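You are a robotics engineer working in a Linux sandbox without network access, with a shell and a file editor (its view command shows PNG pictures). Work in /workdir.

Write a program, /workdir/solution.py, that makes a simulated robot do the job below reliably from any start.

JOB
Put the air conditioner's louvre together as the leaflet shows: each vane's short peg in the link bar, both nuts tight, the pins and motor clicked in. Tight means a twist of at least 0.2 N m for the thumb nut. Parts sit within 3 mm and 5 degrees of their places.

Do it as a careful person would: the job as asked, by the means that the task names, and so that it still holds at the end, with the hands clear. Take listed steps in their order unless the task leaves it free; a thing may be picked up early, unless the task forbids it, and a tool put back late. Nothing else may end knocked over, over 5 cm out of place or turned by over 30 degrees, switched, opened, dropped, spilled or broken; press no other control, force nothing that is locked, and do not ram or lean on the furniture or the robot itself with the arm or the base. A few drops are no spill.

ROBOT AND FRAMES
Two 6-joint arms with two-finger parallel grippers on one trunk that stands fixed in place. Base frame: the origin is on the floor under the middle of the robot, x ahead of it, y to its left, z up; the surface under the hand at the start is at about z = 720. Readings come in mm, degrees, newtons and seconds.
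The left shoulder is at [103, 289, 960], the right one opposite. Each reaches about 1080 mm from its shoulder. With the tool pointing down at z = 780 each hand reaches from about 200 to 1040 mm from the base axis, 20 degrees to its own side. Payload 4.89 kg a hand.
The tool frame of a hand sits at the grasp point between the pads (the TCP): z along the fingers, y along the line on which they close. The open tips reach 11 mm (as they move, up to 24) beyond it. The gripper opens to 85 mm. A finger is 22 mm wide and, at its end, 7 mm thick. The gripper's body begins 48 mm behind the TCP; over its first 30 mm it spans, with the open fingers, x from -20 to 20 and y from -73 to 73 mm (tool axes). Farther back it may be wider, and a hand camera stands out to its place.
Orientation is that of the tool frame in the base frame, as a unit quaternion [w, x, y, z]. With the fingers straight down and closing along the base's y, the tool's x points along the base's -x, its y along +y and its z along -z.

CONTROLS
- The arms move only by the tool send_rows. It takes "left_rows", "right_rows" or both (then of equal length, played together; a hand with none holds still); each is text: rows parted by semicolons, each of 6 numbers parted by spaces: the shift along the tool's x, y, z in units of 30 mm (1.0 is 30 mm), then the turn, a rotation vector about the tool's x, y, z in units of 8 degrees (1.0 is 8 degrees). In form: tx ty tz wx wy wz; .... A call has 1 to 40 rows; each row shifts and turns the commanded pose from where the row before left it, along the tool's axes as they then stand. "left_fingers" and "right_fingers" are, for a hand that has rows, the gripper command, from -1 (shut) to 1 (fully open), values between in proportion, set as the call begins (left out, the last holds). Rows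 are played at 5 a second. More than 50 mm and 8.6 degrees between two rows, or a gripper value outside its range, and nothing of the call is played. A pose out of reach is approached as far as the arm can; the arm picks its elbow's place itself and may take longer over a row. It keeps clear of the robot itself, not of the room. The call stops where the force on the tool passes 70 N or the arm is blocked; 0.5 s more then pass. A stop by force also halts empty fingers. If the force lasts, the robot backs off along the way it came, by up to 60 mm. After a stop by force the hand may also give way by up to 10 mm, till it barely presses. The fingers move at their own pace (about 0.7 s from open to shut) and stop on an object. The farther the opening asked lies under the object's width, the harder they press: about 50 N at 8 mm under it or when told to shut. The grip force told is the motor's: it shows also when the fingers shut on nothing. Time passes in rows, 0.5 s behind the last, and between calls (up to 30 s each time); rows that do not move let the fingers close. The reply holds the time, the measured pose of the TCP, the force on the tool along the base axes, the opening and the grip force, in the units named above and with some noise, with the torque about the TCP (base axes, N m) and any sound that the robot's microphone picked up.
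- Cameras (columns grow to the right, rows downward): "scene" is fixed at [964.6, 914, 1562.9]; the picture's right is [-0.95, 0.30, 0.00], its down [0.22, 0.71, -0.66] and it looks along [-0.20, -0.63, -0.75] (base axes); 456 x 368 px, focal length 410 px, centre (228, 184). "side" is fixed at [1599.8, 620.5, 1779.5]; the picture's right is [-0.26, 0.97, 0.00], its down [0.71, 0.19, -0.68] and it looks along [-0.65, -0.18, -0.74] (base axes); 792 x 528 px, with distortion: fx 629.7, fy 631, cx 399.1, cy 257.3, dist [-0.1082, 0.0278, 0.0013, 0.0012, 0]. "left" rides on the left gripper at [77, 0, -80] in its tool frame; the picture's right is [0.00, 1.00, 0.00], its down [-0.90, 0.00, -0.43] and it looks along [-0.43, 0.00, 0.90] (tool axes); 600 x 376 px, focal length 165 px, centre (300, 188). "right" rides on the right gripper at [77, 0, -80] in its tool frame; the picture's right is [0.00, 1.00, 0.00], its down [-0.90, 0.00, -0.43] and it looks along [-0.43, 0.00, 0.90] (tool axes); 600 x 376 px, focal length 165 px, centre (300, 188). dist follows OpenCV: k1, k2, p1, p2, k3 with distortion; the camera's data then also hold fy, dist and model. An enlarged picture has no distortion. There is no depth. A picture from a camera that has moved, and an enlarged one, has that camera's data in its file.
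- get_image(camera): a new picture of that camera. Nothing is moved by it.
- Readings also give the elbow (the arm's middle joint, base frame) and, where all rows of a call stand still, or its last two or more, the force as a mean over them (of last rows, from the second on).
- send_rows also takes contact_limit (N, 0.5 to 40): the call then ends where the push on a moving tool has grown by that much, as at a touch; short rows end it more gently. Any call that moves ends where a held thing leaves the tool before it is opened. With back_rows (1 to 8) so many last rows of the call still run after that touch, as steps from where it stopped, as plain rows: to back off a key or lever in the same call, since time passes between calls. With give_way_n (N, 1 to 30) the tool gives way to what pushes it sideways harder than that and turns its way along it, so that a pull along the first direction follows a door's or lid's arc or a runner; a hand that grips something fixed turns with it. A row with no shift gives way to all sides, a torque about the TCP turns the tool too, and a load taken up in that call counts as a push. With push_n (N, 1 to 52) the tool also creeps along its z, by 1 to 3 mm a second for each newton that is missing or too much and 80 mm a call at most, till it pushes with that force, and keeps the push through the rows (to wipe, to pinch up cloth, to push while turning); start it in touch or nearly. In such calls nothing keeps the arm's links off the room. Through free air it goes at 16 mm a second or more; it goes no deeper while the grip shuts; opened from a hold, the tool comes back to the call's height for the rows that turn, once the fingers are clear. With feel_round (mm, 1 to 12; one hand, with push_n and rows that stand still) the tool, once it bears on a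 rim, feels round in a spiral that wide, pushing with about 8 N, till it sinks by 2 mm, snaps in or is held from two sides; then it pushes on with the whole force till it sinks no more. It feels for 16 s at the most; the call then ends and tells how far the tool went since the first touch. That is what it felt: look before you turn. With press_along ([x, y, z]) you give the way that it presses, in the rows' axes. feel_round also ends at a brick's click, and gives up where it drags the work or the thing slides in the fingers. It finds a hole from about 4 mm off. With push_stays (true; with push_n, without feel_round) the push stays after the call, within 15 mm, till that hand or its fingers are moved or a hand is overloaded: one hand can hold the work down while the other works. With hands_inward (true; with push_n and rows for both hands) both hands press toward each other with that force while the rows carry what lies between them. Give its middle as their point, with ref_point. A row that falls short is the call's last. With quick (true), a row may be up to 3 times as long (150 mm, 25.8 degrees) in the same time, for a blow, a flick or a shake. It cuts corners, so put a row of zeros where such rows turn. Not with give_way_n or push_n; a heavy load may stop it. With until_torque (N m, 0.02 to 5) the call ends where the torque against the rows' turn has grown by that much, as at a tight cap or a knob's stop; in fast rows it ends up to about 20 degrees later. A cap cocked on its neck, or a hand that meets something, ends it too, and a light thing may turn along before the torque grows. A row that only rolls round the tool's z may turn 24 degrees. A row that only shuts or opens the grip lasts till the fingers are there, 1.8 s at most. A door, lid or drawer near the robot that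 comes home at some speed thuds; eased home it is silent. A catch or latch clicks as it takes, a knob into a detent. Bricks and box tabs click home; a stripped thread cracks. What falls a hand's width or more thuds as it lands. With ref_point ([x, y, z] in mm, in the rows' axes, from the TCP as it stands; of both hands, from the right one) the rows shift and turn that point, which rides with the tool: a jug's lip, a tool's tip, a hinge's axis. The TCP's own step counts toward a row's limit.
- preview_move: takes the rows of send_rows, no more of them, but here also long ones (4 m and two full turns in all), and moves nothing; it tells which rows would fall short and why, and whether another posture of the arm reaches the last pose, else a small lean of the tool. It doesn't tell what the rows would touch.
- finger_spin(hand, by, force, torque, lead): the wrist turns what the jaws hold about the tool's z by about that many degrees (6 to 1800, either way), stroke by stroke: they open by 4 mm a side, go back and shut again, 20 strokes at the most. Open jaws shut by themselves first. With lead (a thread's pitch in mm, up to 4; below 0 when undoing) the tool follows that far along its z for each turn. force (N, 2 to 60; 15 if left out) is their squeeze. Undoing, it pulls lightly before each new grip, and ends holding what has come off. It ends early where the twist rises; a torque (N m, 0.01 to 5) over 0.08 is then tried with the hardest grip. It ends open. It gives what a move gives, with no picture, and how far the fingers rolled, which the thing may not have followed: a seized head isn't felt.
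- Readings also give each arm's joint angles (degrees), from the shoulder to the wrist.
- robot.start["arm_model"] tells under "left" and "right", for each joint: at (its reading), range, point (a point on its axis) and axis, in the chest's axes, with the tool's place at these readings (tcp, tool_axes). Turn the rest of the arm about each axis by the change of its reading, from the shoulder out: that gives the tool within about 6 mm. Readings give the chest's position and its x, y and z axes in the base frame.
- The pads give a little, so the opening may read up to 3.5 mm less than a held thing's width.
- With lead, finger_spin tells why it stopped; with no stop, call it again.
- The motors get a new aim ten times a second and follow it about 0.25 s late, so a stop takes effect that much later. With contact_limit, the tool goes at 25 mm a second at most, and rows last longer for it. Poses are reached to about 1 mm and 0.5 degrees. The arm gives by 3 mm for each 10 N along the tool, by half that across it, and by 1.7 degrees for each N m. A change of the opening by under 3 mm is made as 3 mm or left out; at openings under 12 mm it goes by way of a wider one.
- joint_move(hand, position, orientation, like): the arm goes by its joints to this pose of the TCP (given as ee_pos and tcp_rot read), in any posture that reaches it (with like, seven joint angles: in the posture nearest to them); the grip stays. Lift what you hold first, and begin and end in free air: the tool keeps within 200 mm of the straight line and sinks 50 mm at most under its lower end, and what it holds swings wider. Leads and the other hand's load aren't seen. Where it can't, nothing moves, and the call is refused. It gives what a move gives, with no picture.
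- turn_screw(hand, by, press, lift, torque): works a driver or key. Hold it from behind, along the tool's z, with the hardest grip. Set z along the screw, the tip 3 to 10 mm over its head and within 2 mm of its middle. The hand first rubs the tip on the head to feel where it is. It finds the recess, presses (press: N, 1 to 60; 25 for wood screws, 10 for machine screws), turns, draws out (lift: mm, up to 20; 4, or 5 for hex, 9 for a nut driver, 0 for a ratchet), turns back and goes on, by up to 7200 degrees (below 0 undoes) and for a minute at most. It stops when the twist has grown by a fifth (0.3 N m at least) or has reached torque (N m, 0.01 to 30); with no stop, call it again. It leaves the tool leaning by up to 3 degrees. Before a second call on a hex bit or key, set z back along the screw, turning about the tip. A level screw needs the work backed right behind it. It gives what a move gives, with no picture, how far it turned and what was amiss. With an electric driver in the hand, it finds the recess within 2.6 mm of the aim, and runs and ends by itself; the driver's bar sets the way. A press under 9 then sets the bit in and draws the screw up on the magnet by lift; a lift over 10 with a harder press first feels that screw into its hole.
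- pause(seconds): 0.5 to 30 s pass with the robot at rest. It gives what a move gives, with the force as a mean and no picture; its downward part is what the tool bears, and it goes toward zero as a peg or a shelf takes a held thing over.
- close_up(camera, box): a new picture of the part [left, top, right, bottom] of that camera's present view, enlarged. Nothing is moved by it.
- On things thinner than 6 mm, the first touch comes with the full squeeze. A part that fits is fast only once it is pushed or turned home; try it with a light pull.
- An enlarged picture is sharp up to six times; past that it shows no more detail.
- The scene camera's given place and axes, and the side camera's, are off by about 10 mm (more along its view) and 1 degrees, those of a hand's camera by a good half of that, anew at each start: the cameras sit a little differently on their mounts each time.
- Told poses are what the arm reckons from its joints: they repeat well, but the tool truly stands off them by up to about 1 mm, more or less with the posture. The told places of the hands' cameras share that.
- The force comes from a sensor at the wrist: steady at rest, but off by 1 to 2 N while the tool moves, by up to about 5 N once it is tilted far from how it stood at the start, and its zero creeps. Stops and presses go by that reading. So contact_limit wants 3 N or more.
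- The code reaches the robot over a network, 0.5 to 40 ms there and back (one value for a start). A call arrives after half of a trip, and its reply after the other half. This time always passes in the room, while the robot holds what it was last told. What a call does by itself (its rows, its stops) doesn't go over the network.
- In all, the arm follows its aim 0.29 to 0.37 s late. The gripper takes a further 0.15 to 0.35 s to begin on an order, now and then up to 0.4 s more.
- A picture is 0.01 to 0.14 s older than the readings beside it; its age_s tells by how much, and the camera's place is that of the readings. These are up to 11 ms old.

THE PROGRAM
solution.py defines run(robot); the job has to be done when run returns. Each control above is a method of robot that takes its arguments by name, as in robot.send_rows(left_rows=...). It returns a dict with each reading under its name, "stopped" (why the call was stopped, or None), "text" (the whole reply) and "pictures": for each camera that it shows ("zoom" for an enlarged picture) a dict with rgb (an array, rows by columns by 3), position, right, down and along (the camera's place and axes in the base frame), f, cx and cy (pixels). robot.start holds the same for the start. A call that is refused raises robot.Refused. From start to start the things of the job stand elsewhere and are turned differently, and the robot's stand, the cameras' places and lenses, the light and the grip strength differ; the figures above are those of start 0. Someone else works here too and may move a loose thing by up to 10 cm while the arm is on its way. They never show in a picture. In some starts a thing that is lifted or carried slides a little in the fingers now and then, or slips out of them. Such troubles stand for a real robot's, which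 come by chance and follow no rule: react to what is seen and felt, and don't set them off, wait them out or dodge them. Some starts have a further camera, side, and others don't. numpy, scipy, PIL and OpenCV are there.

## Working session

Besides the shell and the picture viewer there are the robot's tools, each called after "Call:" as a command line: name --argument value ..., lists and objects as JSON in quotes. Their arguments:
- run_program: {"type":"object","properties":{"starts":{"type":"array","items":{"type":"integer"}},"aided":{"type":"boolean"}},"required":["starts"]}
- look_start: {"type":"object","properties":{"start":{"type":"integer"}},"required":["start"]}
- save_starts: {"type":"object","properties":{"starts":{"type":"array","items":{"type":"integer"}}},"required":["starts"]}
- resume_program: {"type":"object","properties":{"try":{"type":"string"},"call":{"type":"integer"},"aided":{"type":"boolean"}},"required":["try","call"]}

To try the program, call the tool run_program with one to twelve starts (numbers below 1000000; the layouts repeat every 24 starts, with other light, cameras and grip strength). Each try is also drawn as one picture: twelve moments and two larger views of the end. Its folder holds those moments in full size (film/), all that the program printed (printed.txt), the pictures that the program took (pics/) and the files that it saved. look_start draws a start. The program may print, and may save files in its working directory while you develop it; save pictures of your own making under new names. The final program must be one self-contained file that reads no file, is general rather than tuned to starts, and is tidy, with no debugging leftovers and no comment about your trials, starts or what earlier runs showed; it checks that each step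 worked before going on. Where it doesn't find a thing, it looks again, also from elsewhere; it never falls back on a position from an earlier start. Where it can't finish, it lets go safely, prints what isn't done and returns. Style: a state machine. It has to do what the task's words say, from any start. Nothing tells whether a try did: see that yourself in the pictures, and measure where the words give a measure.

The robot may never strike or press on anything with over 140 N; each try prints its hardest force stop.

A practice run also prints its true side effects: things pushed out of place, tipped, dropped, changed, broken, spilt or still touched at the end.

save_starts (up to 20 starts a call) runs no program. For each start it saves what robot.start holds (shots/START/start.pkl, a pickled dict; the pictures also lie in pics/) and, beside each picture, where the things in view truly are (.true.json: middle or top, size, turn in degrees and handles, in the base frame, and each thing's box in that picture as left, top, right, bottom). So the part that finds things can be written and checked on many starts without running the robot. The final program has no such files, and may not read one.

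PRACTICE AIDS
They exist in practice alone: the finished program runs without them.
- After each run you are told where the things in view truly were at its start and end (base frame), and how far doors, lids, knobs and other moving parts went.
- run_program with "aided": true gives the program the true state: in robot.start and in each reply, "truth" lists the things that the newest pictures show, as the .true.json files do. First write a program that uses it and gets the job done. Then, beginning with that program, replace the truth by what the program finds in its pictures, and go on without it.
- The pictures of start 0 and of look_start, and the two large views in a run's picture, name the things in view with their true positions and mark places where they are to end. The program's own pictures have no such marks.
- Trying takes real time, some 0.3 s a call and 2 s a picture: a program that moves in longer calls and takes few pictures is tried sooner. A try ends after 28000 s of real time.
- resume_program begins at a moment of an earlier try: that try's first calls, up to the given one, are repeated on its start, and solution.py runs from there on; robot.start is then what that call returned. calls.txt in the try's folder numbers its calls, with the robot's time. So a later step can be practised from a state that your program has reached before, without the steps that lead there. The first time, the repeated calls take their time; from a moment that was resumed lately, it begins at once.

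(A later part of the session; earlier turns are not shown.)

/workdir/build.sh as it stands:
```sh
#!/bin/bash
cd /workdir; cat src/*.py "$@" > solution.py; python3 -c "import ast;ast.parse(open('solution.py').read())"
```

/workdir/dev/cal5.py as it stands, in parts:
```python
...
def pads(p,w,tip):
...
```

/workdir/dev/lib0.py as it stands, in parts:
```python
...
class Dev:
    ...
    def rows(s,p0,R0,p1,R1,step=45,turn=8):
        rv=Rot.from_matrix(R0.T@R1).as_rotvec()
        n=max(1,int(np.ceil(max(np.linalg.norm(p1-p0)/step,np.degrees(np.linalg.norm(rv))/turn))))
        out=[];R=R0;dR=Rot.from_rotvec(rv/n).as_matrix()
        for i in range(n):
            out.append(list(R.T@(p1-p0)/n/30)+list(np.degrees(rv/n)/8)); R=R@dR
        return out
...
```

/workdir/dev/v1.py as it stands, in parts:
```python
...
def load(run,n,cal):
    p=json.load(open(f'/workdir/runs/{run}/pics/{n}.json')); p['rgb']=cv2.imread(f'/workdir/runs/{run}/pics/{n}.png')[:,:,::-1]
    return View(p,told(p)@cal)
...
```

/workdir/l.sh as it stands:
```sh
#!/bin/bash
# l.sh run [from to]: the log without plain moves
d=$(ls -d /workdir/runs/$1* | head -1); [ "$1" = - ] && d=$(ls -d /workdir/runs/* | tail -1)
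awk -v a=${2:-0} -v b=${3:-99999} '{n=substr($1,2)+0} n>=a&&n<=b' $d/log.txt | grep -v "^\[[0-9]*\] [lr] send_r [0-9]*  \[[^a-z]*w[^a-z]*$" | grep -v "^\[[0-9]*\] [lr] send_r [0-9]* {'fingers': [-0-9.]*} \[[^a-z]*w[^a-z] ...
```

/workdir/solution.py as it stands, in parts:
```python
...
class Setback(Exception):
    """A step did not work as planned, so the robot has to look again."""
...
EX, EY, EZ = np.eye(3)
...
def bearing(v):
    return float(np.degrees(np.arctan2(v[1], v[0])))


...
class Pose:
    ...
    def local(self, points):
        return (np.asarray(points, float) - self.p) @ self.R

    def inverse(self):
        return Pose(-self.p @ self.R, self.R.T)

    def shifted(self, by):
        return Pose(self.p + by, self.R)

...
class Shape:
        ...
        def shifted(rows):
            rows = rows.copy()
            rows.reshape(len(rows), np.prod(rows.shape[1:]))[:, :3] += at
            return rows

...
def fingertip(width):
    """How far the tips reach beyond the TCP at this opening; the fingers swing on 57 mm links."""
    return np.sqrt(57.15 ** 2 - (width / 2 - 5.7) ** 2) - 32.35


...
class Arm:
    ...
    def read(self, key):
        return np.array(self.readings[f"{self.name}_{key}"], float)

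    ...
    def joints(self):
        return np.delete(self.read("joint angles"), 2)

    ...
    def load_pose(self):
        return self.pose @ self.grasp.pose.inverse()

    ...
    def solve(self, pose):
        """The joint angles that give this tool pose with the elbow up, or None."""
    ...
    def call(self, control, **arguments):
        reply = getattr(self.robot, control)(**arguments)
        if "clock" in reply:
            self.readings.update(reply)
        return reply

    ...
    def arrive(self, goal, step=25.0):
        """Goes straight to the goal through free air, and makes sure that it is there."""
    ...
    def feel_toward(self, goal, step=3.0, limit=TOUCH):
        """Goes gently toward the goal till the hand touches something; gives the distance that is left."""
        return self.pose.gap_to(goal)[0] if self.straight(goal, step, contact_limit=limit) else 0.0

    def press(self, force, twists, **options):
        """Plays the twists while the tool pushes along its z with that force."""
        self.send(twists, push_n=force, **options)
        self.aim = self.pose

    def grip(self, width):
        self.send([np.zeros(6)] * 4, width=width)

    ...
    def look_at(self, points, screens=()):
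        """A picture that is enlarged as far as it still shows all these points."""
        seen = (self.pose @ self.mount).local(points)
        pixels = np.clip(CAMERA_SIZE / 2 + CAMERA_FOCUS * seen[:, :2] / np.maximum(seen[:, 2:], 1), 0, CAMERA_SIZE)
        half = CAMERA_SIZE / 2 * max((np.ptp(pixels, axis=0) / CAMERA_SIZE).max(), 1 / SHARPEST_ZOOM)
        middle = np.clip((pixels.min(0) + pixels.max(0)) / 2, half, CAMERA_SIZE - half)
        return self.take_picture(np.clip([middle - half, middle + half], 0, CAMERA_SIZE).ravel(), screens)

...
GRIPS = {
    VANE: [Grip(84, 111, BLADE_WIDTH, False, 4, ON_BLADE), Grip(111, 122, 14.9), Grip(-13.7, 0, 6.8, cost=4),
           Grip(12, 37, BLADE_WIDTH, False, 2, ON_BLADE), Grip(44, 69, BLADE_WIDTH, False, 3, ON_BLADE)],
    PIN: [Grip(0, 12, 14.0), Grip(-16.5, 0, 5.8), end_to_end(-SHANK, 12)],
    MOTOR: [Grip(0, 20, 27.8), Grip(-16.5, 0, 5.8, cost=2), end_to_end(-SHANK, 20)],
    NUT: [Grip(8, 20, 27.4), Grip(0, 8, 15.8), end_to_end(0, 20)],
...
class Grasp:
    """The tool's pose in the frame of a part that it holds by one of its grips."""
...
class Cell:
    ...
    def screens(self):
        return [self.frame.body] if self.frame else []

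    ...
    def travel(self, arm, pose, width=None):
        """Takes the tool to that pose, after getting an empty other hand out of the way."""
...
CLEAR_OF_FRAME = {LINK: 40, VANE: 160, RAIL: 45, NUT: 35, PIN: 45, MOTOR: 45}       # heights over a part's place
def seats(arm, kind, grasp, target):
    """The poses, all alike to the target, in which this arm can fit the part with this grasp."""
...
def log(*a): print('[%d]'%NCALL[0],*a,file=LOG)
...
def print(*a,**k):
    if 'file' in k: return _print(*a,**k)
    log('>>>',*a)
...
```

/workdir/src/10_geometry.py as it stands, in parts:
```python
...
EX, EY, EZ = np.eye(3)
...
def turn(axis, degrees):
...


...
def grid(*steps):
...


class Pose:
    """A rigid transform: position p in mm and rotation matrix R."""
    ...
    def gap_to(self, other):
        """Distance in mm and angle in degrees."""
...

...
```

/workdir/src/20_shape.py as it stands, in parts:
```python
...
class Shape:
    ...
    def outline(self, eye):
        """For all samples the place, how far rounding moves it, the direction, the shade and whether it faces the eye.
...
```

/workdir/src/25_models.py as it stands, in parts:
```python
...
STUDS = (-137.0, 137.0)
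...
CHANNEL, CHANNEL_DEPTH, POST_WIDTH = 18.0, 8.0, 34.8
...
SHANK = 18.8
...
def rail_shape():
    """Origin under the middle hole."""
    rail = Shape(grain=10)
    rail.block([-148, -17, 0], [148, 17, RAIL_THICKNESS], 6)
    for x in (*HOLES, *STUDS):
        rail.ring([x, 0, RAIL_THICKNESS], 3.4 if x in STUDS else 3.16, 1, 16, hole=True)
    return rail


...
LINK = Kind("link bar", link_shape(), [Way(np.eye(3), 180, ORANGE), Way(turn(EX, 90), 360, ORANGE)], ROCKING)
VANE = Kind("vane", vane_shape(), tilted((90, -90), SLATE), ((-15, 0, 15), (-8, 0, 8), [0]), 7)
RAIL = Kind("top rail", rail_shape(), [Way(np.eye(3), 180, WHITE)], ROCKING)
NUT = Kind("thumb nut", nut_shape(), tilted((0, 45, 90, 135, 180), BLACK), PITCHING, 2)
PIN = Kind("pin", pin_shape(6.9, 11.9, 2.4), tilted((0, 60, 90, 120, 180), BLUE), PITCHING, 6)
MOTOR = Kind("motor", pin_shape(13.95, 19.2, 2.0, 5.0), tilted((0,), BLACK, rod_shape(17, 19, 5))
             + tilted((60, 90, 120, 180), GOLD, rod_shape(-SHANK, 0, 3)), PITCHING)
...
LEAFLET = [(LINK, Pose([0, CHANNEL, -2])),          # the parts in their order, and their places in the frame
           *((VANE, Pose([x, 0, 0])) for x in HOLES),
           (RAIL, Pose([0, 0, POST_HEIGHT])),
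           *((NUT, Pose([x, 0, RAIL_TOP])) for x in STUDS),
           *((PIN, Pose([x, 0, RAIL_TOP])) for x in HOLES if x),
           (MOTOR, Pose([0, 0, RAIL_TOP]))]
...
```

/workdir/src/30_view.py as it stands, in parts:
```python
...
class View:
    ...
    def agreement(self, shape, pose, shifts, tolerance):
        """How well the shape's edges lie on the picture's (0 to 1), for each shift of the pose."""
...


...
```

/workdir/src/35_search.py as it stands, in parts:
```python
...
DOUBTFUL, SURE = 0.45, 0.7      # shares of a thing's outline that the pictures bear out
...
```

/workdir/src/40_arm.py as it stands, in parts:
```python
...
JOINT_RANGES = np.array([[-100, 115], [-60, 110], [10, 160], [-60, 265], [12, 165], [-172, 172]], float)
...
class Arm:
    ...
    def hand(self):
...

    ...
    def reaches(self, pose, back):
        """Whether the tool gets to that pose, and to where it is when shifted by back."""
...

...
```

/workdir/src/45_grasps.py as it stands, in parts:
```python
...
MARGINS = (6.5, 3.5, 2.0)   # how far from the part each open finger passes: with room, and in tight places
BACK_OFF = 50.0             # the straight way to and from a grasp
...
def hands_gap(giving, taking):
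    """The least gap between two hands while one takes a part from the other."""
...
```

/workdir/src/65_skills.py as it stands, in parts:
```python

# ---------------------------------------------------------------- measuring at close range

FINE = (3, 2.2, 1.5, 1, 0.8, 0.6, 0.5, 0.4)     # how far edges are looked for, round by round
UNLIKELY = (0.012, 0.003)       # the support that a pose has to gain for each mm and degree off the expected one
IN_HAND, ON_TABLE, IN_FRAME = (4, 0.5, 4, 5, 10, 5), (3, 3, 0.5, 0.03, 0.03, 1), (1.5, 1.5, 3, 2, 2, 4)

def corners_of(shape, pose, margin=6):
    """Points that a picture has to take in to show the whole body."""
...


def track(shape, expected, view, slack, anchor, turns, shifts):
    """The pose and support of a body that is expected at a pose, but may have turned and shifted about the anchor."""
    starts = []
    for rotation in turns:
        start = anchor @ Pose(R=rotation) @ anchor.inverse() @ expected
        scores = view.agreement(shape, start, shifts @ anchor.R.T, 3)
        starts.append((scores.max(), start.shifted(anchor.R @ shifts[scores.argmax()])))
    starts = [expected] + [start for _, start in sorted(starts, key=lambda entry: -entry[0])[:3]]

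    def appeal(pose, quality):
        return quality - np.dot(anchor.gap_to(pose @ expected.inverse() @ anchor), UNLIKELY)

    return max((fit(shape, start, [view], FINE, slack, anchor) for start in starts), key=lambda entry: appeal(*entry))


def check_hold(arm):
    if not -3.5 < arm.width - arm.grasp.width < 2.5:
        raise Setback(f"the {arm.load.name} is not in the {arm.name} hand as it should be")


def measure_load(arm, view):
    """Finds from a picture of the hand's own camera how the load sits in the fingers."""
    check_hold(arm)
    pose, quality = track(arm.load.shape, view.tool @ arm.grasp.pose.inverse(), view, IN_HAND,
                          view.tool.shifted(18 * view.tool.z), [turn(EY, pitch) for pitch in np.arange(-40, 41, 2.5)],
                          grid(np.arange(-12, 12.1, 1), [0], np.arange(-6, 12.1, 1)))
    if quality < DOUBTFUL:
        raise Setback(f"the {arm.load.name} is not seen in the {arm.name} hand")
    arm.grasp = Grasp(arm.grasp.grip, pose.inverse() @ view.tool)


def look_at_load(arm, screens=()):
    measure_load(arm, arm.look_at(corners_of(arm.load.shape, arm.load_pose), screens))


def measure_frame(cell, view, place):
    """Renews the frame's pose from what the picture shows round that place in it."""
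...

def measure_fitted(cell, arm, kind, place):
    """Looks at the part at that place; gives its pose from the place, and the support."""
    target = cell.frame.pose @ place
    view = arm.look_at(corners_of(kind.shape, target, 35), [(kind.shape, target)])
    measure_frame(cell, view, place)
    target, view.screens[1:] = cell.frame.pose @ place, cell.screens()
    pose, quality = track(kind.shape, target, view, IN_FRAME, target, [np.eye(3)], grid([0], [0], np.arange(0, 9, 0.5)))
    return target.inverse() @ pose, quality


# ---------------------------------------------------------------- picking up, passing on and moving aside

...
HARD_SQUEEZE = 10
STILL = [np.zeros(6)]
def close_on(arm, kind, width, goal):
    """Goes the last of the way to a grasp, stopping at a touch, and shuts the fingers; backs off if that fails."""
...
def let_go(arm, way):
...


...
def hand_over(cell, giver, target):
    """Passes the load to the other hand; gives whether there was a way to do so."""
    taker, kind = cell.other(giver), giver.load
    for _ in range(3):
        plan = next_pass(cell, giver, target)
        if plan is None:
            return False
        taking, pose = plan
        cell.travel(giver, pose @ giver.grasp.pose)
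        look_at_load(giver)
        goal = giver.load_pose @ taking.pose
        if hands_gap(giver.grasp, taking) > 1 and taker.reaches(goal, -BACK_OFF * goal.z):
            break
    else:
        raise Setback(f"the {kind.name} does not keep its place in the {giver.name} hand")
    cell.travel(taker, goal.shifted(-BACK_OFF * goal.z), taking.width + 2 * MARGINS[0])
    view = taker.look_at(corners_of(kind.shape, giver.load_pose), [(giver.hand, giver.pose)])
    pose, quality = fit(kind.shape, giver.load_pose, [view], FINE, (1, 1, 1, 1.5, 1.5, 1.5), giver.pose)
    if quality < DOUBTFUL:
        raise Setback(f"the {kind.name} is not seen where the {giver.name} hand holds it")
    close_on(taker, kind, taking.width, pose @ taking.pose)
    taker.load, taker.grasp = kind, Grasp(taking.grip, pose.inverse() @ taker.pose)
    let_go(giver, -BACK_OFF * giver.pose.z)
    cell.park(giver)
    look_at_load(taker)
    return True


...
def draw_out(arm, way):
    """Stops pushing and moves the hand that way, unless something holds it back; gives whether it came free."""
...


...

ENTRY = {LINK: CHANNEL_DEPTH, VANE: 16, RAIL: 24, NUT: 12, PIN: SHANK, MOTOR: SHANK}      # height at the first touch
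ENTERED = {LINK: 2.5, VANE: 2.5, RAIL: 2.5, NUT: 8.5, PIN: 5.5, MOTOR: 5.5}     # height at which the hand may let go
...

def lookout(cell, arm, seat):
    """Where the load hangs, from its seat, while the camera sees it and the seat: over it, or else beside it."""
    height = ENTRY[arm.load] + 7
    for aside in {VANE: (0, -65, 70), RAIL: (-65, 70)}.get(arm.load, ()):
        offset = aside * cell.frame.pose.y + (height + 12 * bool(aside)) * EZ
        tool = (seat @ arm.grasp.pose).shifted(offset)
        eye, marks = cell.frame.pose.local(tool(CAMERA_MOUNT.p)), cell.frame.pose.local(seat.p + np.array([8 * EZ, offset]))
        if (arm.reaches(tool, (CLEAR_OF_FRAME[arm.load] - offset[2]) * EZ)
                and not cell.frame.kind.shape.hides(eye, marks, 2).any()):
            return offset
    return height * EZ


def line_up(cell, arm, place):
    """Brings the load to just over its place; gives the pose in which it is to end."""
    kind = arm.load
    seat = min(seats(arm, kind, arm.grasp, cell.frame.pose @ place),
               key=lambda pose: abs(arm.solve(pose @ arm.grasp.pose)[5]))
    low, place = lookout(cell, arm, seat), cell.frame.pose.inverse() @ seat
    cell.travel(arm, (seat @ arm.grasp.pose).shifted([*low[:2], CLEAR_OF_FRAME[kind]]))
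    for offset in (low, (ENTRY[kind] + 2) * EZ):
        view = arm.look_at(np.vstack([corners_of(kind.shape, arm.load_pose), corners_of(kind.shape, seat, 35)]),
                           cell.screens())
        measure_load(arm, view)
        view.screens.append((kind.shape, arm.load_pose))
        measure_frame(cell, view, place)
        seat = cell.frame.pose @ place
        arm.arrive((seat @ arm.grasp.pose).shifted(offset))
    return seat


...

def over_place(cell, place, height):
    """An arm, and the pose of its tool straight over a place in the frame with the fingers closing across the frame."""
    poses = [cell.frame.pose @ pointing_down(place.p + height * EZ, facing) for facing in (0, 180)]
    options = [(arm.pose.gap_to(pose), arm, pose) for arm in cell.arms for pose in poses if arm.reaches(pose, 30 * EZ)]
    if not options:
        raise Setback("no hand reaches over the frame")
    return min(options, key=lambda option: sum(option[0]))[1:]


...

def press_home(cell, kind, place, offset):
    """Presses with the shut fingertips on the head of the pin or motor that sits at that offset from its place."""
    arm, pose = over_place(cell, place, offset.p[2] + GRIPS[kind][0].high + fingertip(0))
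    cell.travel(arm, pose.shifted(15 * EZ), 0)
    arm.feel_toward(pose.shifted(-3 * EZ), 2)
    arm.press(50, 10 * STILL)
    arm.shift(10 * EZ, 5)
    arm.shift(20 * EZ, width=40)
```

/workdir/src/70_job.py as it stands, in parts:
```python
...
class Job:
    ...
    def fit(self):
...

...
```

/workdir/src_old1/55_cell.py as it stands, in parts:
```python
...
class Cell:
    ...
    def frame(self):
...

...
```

View /workdir/v/a.png

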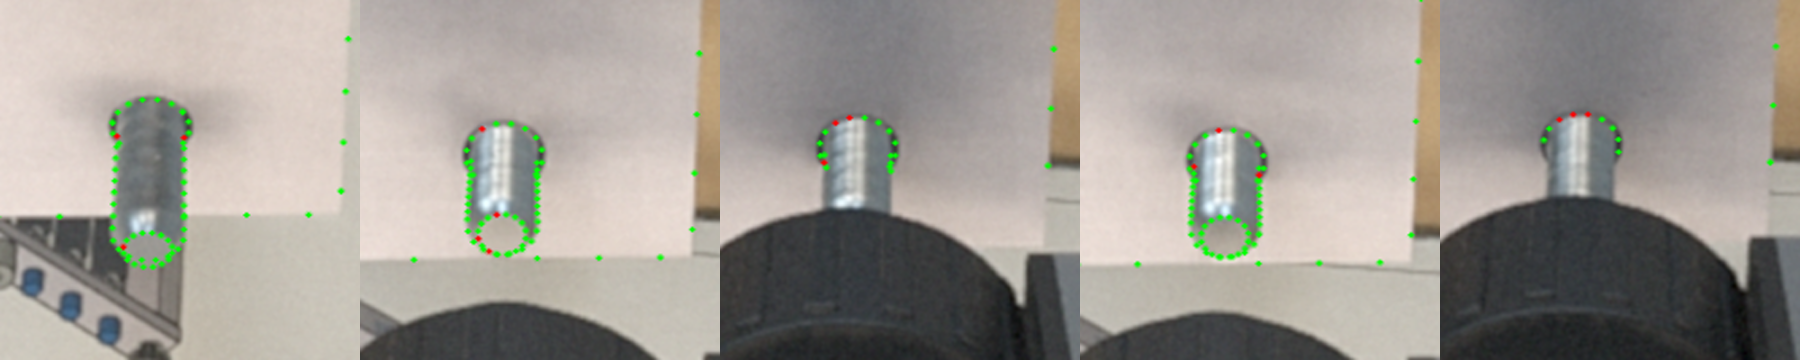

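```bash
cd /workdir && python3 - <<'E'
p='src/25_models.py'; s=open(p).read()
s=s.replace("3.4 if x in STUDS else 3.16","3.7 if x in STUDS else 3.16")
open(p,'w').write(s)
p='src/65_skills.py'; s=open(p).read()
a=s.index("ENTRY = {"); b=s.index("def lookout")
s=s[:a]+'''ENTRY = {LINK: CHANNEL_DEPTH, VANE: 16, RAIL: 22, NUT: 12, PIN: SHANK, MOTOR: SHANK}      # height at the first touch
ENTERED = {LINK: 2.5, VANE: 2.5, RAIL: 2.5, NUT: 8.5, PIN: 11, MOTOR: 11}       # height at which the hand may let go
PROBES = ((0, 0), (0, 0), (1.5, 0), (-1.5, 0), (0, 1.3), (0, -1.3))             # where it is tried, from its place
SNUG, TIGHT = 0.06, 0.32        # N m


'''+s[b:]
a=s.index("def line_up"); b=s.index("def over_place")
s=s[:a]+'''def look_at_seat(cell, arm, place):
    """Measures the load and the frame round its place in one picture; gives the pose in which the load is to end."""
    shape = arm.load.shape
    around = np.vstack([corners_of(shape, arm.load_pose), corners_of(shape, cell.frame.pose @ place, 35)])
    view = arm.look_at(around, cell.screens())
    measure_load(arm, view)
    view.screens.append((shape, arm.load_pose))
    measure_frame(cell, view, place)
    return cell.frame.pose @ place


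def line_up(cell, arm, place):
    """Brings the load close to its place; gives the place as it is turned for this grasp."""
    kind = arm.load
    seat = min(seats(arm, kind, arm.grasp, cell.frame.pose @ place),
               key=lambda pose: abs(arm.solve(pose @ arm.grasp.pose)[5]))
    low, place = lookout(cell, arm, seat), cell.frame.pose.inverse() @ seat
    cell.travel(arm, (seat @ arm.grasp.pose).shifted([*low[:2], CLEAR_OF_FRAME[kind]]))
    arm.arrive((look_at_seat(cell, arm, place) @ arm.grasp.pose).shifted(low))
    look_at_seat(cell, arm, place)
    return place


def rolls(*stretches):
    """Twists that roll the tool, from pairs of degrees a row and number of rows."""
    return [np.r_[0, 0, 0, 0, 0, np.radians(angle)] for angle, count in stretches for _ in range(count)]


def insert(cell, arm, place):
    """Lowers the load into its place and lets go of it. Where it lands on the rim, it is lifted and aimed anew."""
    kind, place = arm.load, line_up(cell, arm, place)

    def height():
        return (cell.frame.pose @ place).local(arm.load_pose.p)[2]

    for probe in PROBES:
        goal = (cell.frame.pose @ place @ arm.grasp.pose).shifted(cell.frame.pose.R[:, :2] @ probe)
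        arm.arrive(goal.shifted((ENTRY[kind] + 3) * EZ))
        arm.feel_toward(goal.shifted(-3 * EZ), 2, 12)
        if kind in (VANE, NUT) and ENTERED[kind] < height() < max(ENTRY[kind] - 6, 11):
            arm.press(4 if kind is VANE else 10, rolls((1.5, 7), (-1.5, 14), (1.5, 7)))
        look_at_seat(cell, arm, place)
        excess = height() - ENTRY[kind]
        if height() < ENTERED[kind] or not draw_out(arm, (3 - excess) * EZ):
            let_go(arm, 45 * EZ)
            return
        if abs(excess) < 4:     # it stood on the rim, which tells its distance better than the picture does
            sight = arm.load_pose.p - arm.pose(arm.mount.p)
            arm.grasp = Grasp(arm.grasp.grip, arm.load_pose.shifted(-excess * sight / sight[2]).inverse() @ arm.pose)
    raise Setback(f"the {kind.name} did not go in")


'''+s[b:]
open(p,'w').write(s)
E
cat > dev/x.py <<'E'
RESUME='019_start36/states/332.pkl'
LEAFLET[:]=[LEAFLET[0],LEAFLET[1],LEAFLET[2],*[LEAFLET[2]]*5,LEAFLET[8],LEAFLET[10],LEAFLET[10],LEAFLET[11],LEAFLET[12],LEAFLET[17+1],LEAFLET[9],*LEAFLET[13:17]]
STOP=lambda j,name: j.cell.steps_done>=15 or j.troubles>2
def tq(arm): log('   torque',np.round(arm.read('wrist_torque'),3),'roll %.1f'%arm.joints[5])
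def tighten(cell, place, offset):
    width = GRIPS[NUT][0].width
    arm, pose = over_place(cell, place, offset.p[2] + 9 + fingertip(width))
    pose = pose.shifted(cell.frame.pose.R @ (offset.p * [1, 1, 0]))
    cell.travel(arm, pose.shifted(30 * EZ), width + 10)
    arm.feel_toward(pose, 3); tq(arm)
    def look():
        view=arm.look_at(corners_of(NUT.shape,cell.frame.pose@place,45),[(NUT.shape,(cell.frame.pose@place).shifted(3*EZ))]); measure_frame(cell,view,place); log('   frame',cell.frame.pose.p,bearing(cell.frame.pose.x))
    look()
    for _ in range(4):
        reply = arm.call("finger_spin", hand=arm.name, by=1080, lead=1.0, torque=SNUG, force=15)
        arm.aim = arm.pose; tq(arm)
        try: look()
        except Setback: pass
        if reply["stopped"]: break
    arm.grip(width-10); tq(arm)
    arm.press(25,5*STILL); tq(arm)
    for i in range(4):
        arm.press(25,rolls((0.6,40)),until_torque=TIGHT); tq(arm)
        if arm.readings['stopped']: break
    arm.call('pause',seconds=1); tq(arm)
    let_go(arm, 45 * EZ); look()
E
python3 - <<'E'
import re
s=open('/workdir/runs/019_start36/solution.py').read(); print(s[s.rindex('RESUME='):])
E
```

```text
RESUME='018_start36/states/227.pkl'
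LEAFLET[:]=[LEAFLET[0],LEAFLET[1],LEAFLET[2],*[LEAFLET[2]]*5,LEAFLET[8],LEAFLET[10],LEAFLET[10],LEAFLET[11],LEAFLET[12],LEAFLET[17],LEAFLET[9],*LEAFLET[13:17]]
STOP=lambda j,name: j.cell.steps_done>=15 or j.troubles>5
```

```bash
cd /workdir && sed -i 's/LEAFLET\[17+1\]/LEAFLET[17]/' dev/x.py && ./build.sh dev/lib2.py dev/x.py
```

```text
(no output)
```

Call:
resume_program --try "019_start36" --call 332

```text
start 36: the program ran to its end; ended at 1017 s after 27 calls; force stops 0; side effects: none; picture: runs/020_start36/film.png
truly, at the start (base frame, mm): louvre frame middle [771.0, 234.0, 805.0], turned 142.0 degrees; link bar middle [536.0, -8.0, 748.0], turned -47.0 degrees; louvre vane middle [1090.0, 421.0, 733.0], turned 45.0 degrees; louvre vane middle [948.0, 423.0, 740.0], turned 129.0 degrees; louvre vane middle [854.0, 444.0, 730.0], turned 115.0 degrees; louvre vane middle [1000.0, 360.0, 743.0], turned 139.0 degrees; louvre vane middle [856.0, 513.0, 733.0], turned 135.0 degrees; louvre vane middle [979.0, 530.0, 732.0], turned 48.0 degrees; louvre vane middle [1074.0, 379.0, 742.0], turned 103.0 degrees; top rail middle [584.0, 37.0, 741.0], turned -47.0 degrees; thumb nut middle [486.0, -146.0, 734.0], turned 38.0 degrees; thumb nut middle [397.0, -46.0, 734.0], turned -5.0 degrees; pivot pin middle [367.0, 39.0, 731.0], turned -59.0 degrees; pivot pin middle [516.0, -35.0, 731.0], turned -170.0 degrees; pivot pin middle [397.0, 100.0, 727.0], turned 154.0 degrees; pivot pin middle [436.0, 147.0, 727.0], turned 129.0 degrees
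truly, at the end (base frame, mm): louvre frame middle [772.0, 240.0, 805.0], turned 145.0 degrees; link bar middle [762.0, 225.0, 748.0], turned 144.0 degrees; louvre vane middle [1090.0, 421.0, 733.0], turned 45.0 degrees; louvre vane middle [948.0, 423.0, 740.0], turned 129.0 degrees; louvre vane middle [824.0, 197.0, 797.0], turned 145.0 degrees; louvre vane middle [1000.0, 360.0, 743.0], turned 139.0 degrees; louvre vane middle [853.0, 177.0, 797.0], turned 146.0 degrees; louvre vane middle [979.0, 530.0, 732.0], turned 48.0 degrees; louvre vane middle [1074.0, 379.0, 742.0], turned 103.0 degrees; top rail middle [771.0, 240.0, 873.0], turned -35.0 degrees; thumb nut middle [660.0, 319.0, 888.0], turned -16.0 degrees; thumb nut middle [884.0, 161.0, 888.0], turned 65.0 degrees; pivot pin middle [855.0, 181.0, 874.0], turned 115.0 degrees; pivot pin middle [516.0, -35.0, 731.0], turned -170.0 degrees; pivot pin middle [397.0, 100.0, 727.0], turned 154.0 degrees; pivot pin middle [827.0, 201.0, 874.0], turned 133.0 degrees
```

```bash
cd /workdir && W=400 ./l.sh 020
```

```text
[332] == carry step 14 t797 left grip0 slant 1 tips [0.5 1.1 8.7]
[332] == fit step 14 t797 left grip0 slant 1 tips [0.5 1.1 8.7]
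[334] fit load thumb nut q0.99 d [-0.26 0.03 0.32] [0.11 -0.67 -0.06]
[334] fit frame frame q0.97 d [0.26 -0.11 0.18] [0. -0. -0.]
[336] fit load thumb nut q1.00 d [-0.14 0.01 0.14] [-0.09 0.02 -0.04]
[336] fit frame frame q0.99 d [0.01 0.01 0.07] [0. -0. -0.]
[338] l send_r 10 {cl: 12} [882.7 164.5 915.6] w25.9 F [0.5 -0.7 0.3] STOP row 10 touch; the comma 
[339] fit load thumb nut q0.99 d [-0.23 -0. 0.06] [0.26 0.29 0.03]
[339] fit frame frame q1.00 d [-0.26 0.18 0.05] [0. 0. 0.18]
[341] == check step 14 t811
[342] fit frame frame q1.00 d [0.17 0.05 0.06] [0. -0. -0.15]
[342] fit fitted thumb nut q0.99 d [0.14 -0.06 6.15] [-0.55 -0.81 0. ]
[342] == secure step 14 t811
[344] l send_r 10 {cl: 4.0} [883.5 163.7 916.5] w37.9 F [0. -0.7 0.6] 
[344] torque [0.08 0.02 0.02] roll -26.1
[345] fit frame frame q1.00 d [-0.45 0.04 -0.03] [0. -0. 0.05]
[345] frame [771.13 241.38 743.08] 145.40839555105447
[346] l finger 1 {'hand': 'left', 'by': 1080, 'lead': 1.0, 'torque': 0.06, 'force': 15} [884. 163.3 914.7] w38.9 F [-0.1 -0.8 0.2] fingers rolled: 850.0 | strokes: 6
[346] torque [0.08 0.01 0. ] roll -155.7
[347] fit frame frame q0.90 d [0.13 0.11 0.34] [-0.01 -0.01 -0.32]
[347] frame [771.39 242.03 743.45] 145.08825232724442
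[348] l finger 1 {'hand': 'left', 'by': 1080, 'lead': 1.0, 'torque': 0.06, 'force': 15} [884.3 162.6 912.9] w38.9 F [0.3 -0.2 -0.4] fingers rolled: 900.0 | strokes: 6
[348] torque [0.01 0.07 0. ] roll -155.9
[349] fit frame frame q0.91 d [-0.06 0.86 0.18] [-0.01 -0.01 -0.14]
[349] frame [771.12 241.57 743.65] 144.9523772921111
[350] l finger 1 {'hand': 'left', 'by': 1080, 'lead': 1.0, 'torque': 0.06, 'force': 15} [883.3 161.2 911.7] w38.9 F [0.2 -0.1 -0.2] STOP t the wrist rose to the torque asked for fingers rolled: 362.0 | strokes: 5
[350] torque [-0.01 0.07 -0.01] roll -17.4
[351] fit frame frame q0.99 d [-0.13 1.27 -0.08] [0. -0. -0.]
[351] frame [770.5 240.46 743.58] 144.9522676160514
[352] torque [-0.07 0.02 -0.01] roll -17.4
[353] l send_r 5 {'push_n': 25} [883.1 161.3 910.6] w25.7 F [-3.4 0.5 24.4] 
[353] torque [0.04 0.12 -0.06] roll -17.6
[354] l send_r 40 {'push_n': 25, 'until_torque': 0.32} [883.7 160.8 908.4] w25.9 F [-3.7 1.4 1.9] STOP row 35 the torque grew by the amount asked; the commanded pose is now t 
[354] torque [0.3 -0.06 0.02] roll -36.5
[355] l pause 1 {'seconds': 1} [883.8 160.9 908.4] w25.9 F [-3.6 0.7 2. ] 
[355] torque [0.14 0.02 0.07] roll -36.4
[358] fit frame frame q1.00 d [-0.4 -0.42 0.05] [-0. -0. 0.42]
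[358] frame [770.49 239.75 743.62] 145.37305072184475
[358] == check step 14 t1016
[359] fit frame frame q1.00 d [-0.01 -0.03 0.13] [-0. -0. -0.04]
[359] fit fitted thumb nut q1.00 d [0.16 0.28 -0.4 ] [-0.19 -1.36 -0. ]
[359] >>> Done: thumb nut (15 of 19)
[359] == plan step 15 t1016
[359] wall 854 cpu 9
```

```bash
cd /workdir && for d in runs/010* runs/020*; do echo $d $(stat -c %y $d/pics/001_zoom.png 2>/dev/null| cut -c12-19) $(stat -c %y $d/data.pkl 2>/dev/null| cut -c12-19) $(stat -c %y $d/film.png | cut -c12-19) $(tail -1 $d/printed.txt | cut -c1-80); done; nproc; free -g; df -h /workdir | tail -1; du -sh runs; ps aux --sort=-%cpu | head -5 | cut -c1-200
```

```text
runs/010_start24 00:00:00 23:39:04 00:00:00 [914. 426.57 734. ]
runs/010_start25 00:00:00 23:39:06 00:00:00 [892.29 410. 735.71]
runs/010_start26 00:00:00 23:38:04 00:00:00 [895.29 398.57 732. ]
runs/010_start27 00:00:00 23:38:34 00:00:00 [965.29 348.71 734.14]
runs/010_start28 00:00:00 23:38:09 00:00:00 [927.57 425. 734.14]
runs/010_start29 00:00:00 23:38:15 00:00:00 travel left None [-0.17 0.89 1.83] [-0.09 0.34 -0.29] [0.09 0.42 0.22 0.95 0.
runs/010_start30 00:00:00 23:38:37 00:00:00 [943. 442.29 734.14]
runs/010_start31 00:00:00 23:39:06 00:00:00 travel left None [ 0.51 2.13 -1.54] [-0.07 -0.15 -0.24] [ 0.14 -0.01 -0.37 -0.4
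runs/010_start32 00:00:00 23:38:34 00:00:00 [984.71 349. 733.57]
runs/010_start33 00:00:00 23:38:08 00:00:00 [906.43 456.86 733. ]
runs/010_start34 00:00:00 23:38:30 00:00:00 [895.43 424.86 732.71]
runs/010_start35 00:00:00 23:39:03 00:00:00 [884.14 401. 734.29]
runs/020_start36 00:00:00
2
               total        used        free      shared  buff/cache   available
Mem:               3           0           3           0           0           3
Swap:              0           0           0
/dev/vda        252G  2.1G   80G   3% /
520M	runs
USER       PID %CPU %MEM    VSZ   RSS TTY      STAT START   TIME COMMAND
agent     5854  8.3  0.0   6156  3412 ?        S    02:17   0:00 bash /dev/fd/3
root         1  0.3  0.3  65924 13464 ?        S<Ll Dec30   0:39 /process_api --firecracker-init --addr 0.0.0.0:2024 --max-ws-buffer-size 32768 --block-local-connections --log-vsock-port 5002 --contro
root      1824  0.3  0.0      0     0 ?        I    Dec30   0:31 [kdamond.0]
```

```bash
cd /workdir && python3 - <<'E'
p='src/65_skills.py'; s=open(p).read()
def between(a,b,new):
    global s
    i=s.index(a); j=s.index(b,i) if b else len(s); s=s[:i]+new+s[j:]
between("def track(","def check_hold",'''def track(shape, expected, view, slack, anchor, turns, shifts):
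    """The pose of a body that is expected at a pose but may have turned and shifted about the anchor, and how sure it is."""
    starts = []
    for rotation in turns:
        start = anchor @ Pose(R=rotation) @ anchor.inverse() @ expected
        scores = view.agreement(shape, start, shifts @ anchor.R.T, 3)
        starts.append((scores.max(), start.shifted(anchor.R @ shifts[scores.argmax()])))
    options = []
    for start in [expected] + [start for _, start in sorted(starts, key=lambda entry: -entry[0])[:3]]:
        pose, quality = fit(shape, start, [view], FINE, slack, anchor)
        options.append((pose, quality - np.dot(anchor.gap_to(pose @ expected.inverse() @ anchor), UNLIKELY)))
    return max(options, key=lambda option: option[1])


''')
between("def measure_load(","def look_at_load",'''def locate_load(arm, view, slack):
    """The pose of the arm's load in a picture of either hand. The load may have slid or swung between the pads."""
    tool = view.tool if view.tool.gap_to(arm.pose)[0] < 1 else arm.pose
    pose, quality = track(arm.load.shape, tool @ arm.grasp.pose.inverse(), view, slack, tool.shifted(18 * tool.z),
                          [turn(EY, pitch) for pitch in np.arange(-40, 41, 2.5)],
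                          grid(np.arange(-12, 12.1, 1), [0], np.arange(-6, 12.1, 1)))
    if quality < DOUBTFUL:
        raise Setback(f"the {arm.load.name} is not seen in the {arm.name} hand")
    return pose


def measure_load(arm, view):
    """Finds from a picture of the hand's own camera how the load sits in the fingers, unless these hide it."""
    check_hold(arm)
    if len(view.outline(arm.load.shape, arm.load_pose)[0]) >= 20:
        arm.grasp = Grasp(arm.grasp.grip, locate_load(arm, view, IN_HAND).inverse() @ view.tool)


''')
s=s.replace('''IN_HAND, ON_TABLE, IN_FRAME = (4, 0.5, 4, 5, 10, 5), (3, 3, 0.5, 0.03, 0.03, 1), (1.5, 1.5, 3, 2, 2, 4)''','''IN_HAND, IN_OTHER_HAND = (4, 0.5, 4, 5, 10, 5), (1, 1, 1, 1.5, 1.5, 1.5)        # how far a pose may be off
ON_TABLE, IN_FRAME = (3, 3, 0.5, 0.03, 0.03, 1), (1.5, 1.5, 3, 2, 2, 4)''')
s=s.replace('''    if quality < DOUBTFUL:
        raise Setback("the frame is not where it was")''','''    if quality < DOUBTFUL + 0.1:
        cell.is_frame_lost = True
        raise Setback("the frame is not where it was")''')
between("def measure_fitted(","# ------",'''def measure_fitted(cell, arm, kind, place):
    """Looks at the part at that place; gives its pose from the place, or None if it is not seen."""
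    target = cell.frame.pose @ place
    view = arm.look_at(corners_of(kind.shape, target, 35), [(kind.shape, target)])
    measure_frame(cell, view, place)
    target, view.screens[1:] = cell.frame.pose @ place, cell.screens()
    pose, quality = track(kind.shape, target, view, IN_FRAME, target, [np.eye(3)], grid([0], [0], np.arange(0, 11, 0.5)))
    return target.inverse() @ pose if quality > DOUBTFUL else None


''')
between("        if hands_gap(giver.grasp, taking) > 1 and","    close_on(taker",'''        if hands_gap(giver.grasp, taking) > 1 and taker.reaches(goal, -BACK_OFF * goal.z):
            cell.travel(taker, goal.shifted(-BACK_OFF * goal.z), taking.width + 2 * MARGINS[0])
            view = taker.look_at(corners_of(kind.shape, giver.load_pose, 10), [(giver.hand, giver.pose)])
            pose = locate_load(giver, view, IN_OTHER_HAND)
            if max(goal.gap_to(pose @ taking.pose)) < 4:
                break
            giver.grasp = Grasp(giver.grasp.grip, pose.inverse() @ giver.pose)
    else:
        raise Setback(f"the {kind.name} does not keep its place in the {giver.name} hand")
''')
between("    for _ in range(4):\n        reply = arm.call(\"finger_spin\"","def press_home",'''    zero = arm.read("wrist_torque")[2]
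    for _ in range(4):
        is_snug = arm.call("finger_spin", hand=arm.name, by=1080, lead=1.0, torque=SNUG, force=15)["stopped"]
        arm.aim = arm.pose
        if is_snug:
            break
    arm.grip(width - HARD_SQUEEZE)
    arm.press(HOLD_DOWN, 5 * STILL)
    twist = 0.0
    while twist < TIGHT and arm.joints[5] > JOINT_RANGES[5, 0] + 5 and arm.is_holding:
        arm.press(HOLD_DOWN, rolls((0.5, 8 if twist > SNUG else 14)))
        twist = arm.read("wrist_torque")[2] - zero
    let_go(arm, 45 * EZ)
    if twist < TIGHT:
        raise Setback("the thumb nut did not come tight")


''')
s=s.replace("SNUG, TIGHT = 0.06, 0.32        # N m","SNUG, TIGHT = 0.06, 0.32        # N m\nHOLD_DOWN = 25      # the push that keeps the frame from turning along with a nut")
open(p,'w').write(s)
E
grep -n "roll" src/40_arm.py | head; sed -n '/^def tighten/,/^def press_home/p' src/65_skills.py
```

```text
87:        return Pose(self.read("ee_pos"), Rotation.from_quat(np.roll(self.read("tcp_rot"), -1)).as_matrix())
130:        roll = np.arctan2(z @ np.cross(inward, x), x @ inward)
131:        joints = np.degrees([swing, shoulder, elbow, shoulder + elbow - pitch, np.arccos(np.clip(aside, -1, 1)), roll])
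141:        swing, shoulder, elbow, wrist_bend, wrist_turn, roll = joints
150:        x = turn(z, roll) @ -link
def tighten(cell, place, offset):
    """Screws down the nut that sits at that offset from its place."""
    width = GRIPS[NUT][0].width
    arm, pose = over_place(cell, place, offset.p[2] + 9 + fingertip(width))
    pose = pose.shifted(cell.frame.pose.R @ (offset.p * [1, 1, 0]))
    cell.travel(arm, pose.shifted(30 * EZ), width + 10)
    if arm.feel_toward(pose, 3) > 3:
        raise Setback("the fingers did not get down to the thumb nut")
    zero = arm.read("wrist_torque")[2]
    for _ in range(4):
        is_snug = arm.call("finger_spin", hand=arm.name, by=1080, lead=1.0, torque=SNUG, force=15)["stopped"]
        arm.aim = arm.pose
        if is_snug:
            break
    arm.grip(width - HARD_SQUEEZE)
    arm.press(HOLD_DOWN, 5 * STILL)
    twist = 0.0
    while twist < TIGHT and arm.joints[5] > JOINT_RANGES[5, 0] + 5 and arm.is_holding:
        arm.press(HOLD_DOWN, rolls((0.5, 8 if twist > SNUG else 14)))
        twist = arm.read("wrist_torque")[2] - zero
    let_go(arm, 45 * EZ)
    if twist < TIGHT:
        raise Setback("the thumb nut did not come tight")


def press_home(cell, kind, place, offset):
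```

```bash
cd /workdir && python3 - <<'E'
p='src/65_skills.py'; s=open(p).read()
def between(a,b,new):
    global s
    i=s.index(a); j=s.index(b,i) if b else len(s); s=s[:i]+new+s[j:]
s=s.replace("def locate_load(arm, view, slack):","def locate_load(arm, tool, view, slack):").replace("    tool = view.tool if view.tool.gap_to(arm.pose)[0] < 1 else arm.pose\n","")
s=s.replace("locate_load(arm, view, IN_HAND)","locate_load(arm, view.tool, view, IN_HAND)").replace("locate_load(giver, view, IN_OTHER_HAND)","locate_load(giver, giver.pose, view, IN_OTHER_HAND)")
between("def tighten(","def press_home",'''def tighten(cell, place, offset):
    """Spins down the nut that sits at that offset from its place, then turns it on till the wrist feels it tight."""
    width = GRIPS[NUT][0].width
    arm, pose = over_place(cell, place, offset.p[2] + 10 + fingertip(width))
    pose = pose.shifted(cell.frame.pose.R @ (offset.p * [1, 1, 0]))
    cell.travel(arm, pose.shifted(30 * EZ), width + 10)
    if arm.feel_toward(pose, 3) > 3:
        raise Setback("the fingers did not get down to the thumb nut")
    for _ in range(4):
        if arm.call("finger_spin", hand=arm.name, by=1080, lead=1.0, torque=SNUG, force=15)["stopped"]:
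            break
    arm.aim = arm.pose
    arm.arrive(Pose(arm.pose.p, pose.R) if abs(arm.solve(pose)[5]) < 100 else Pose(arm.pose.p, pose.R @ turn(EZ, 180)))
    zero, twist = arm.read("wrist_torque")[2], 0.0
    arm.grip(width - HARD_SQUEEZE)
    for _ in range(10):
        arm.press(HOLD_DOWN, 3 * STILL + rolls((0.5, 8 if twist > 2 * SNUG else 14)))
        twist = arm.read("wrist_torque")[2] - zero
        if twist > TIGHT or not arm.is_holding:
            break
    let_go(arm, 45 * EZ)
    if twist < TIGHT:
        raise Setback("the thumb nut did not come tight")


''')
open(p,'w').write(s)
E
grep -n "wrist_torque" -A1 runs/017*/log.txt | head -3; sed -n '/^def hand_over/,/^def lay_down/p' src/65_skills.py
```

```text
def hand_over(cell, giver, target):
    """Passes the load to the other hand; gives whether there was a way to do so."""
    taker, kind = cell.other(giver), giver.load
    for _ in range(3):
        plan = next_pass(cell, giver, target)
        if plan is None:
            return False
        taking, pose = plan
        cell.travel(giver, pose @ giver.grasp.pose)
        look_at_load(giver)
        goal = giver.load_pose @ taking.pose
        if hands_gap(giver.grasp, taking) > 1 and taker.reaches(goal, -BACK_OFF * goal.z):
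            cell.travel(taker, goal.shifted(-BACK_OFF * goal.z), taking.width + 2 * MARGINS[0])
            view = taker.look_at(corners_of(kind.shape, giver.load_pose, 10), [(giver.hand, giver.pose)])
            pose = locate_load(giver, giver.pose, view, IN_OTHER_HAND)
            if max(goal.gap_to(pose @ taking.pose)) < 4:
                break
            giver.grasp = Grasp(giver.grasp.grip, pose.inverse() @ giver.pose)
    else:
        raise Setback(f"the {kind.name} does not keep its place in the {giver.name} hand")
    close_on(taker, kind, taking.width, pose @ taking.pose)
    taker.load, taker.grasp = kind, Grasp(taking.grip, pose.inverse() @ taker.pose)
    let_go(giver, -BACK_OFF * giver.pose.z)
    cell.park(giver)
    look_at_load(taker)
    return True


def lay_down(cell, arm):
```

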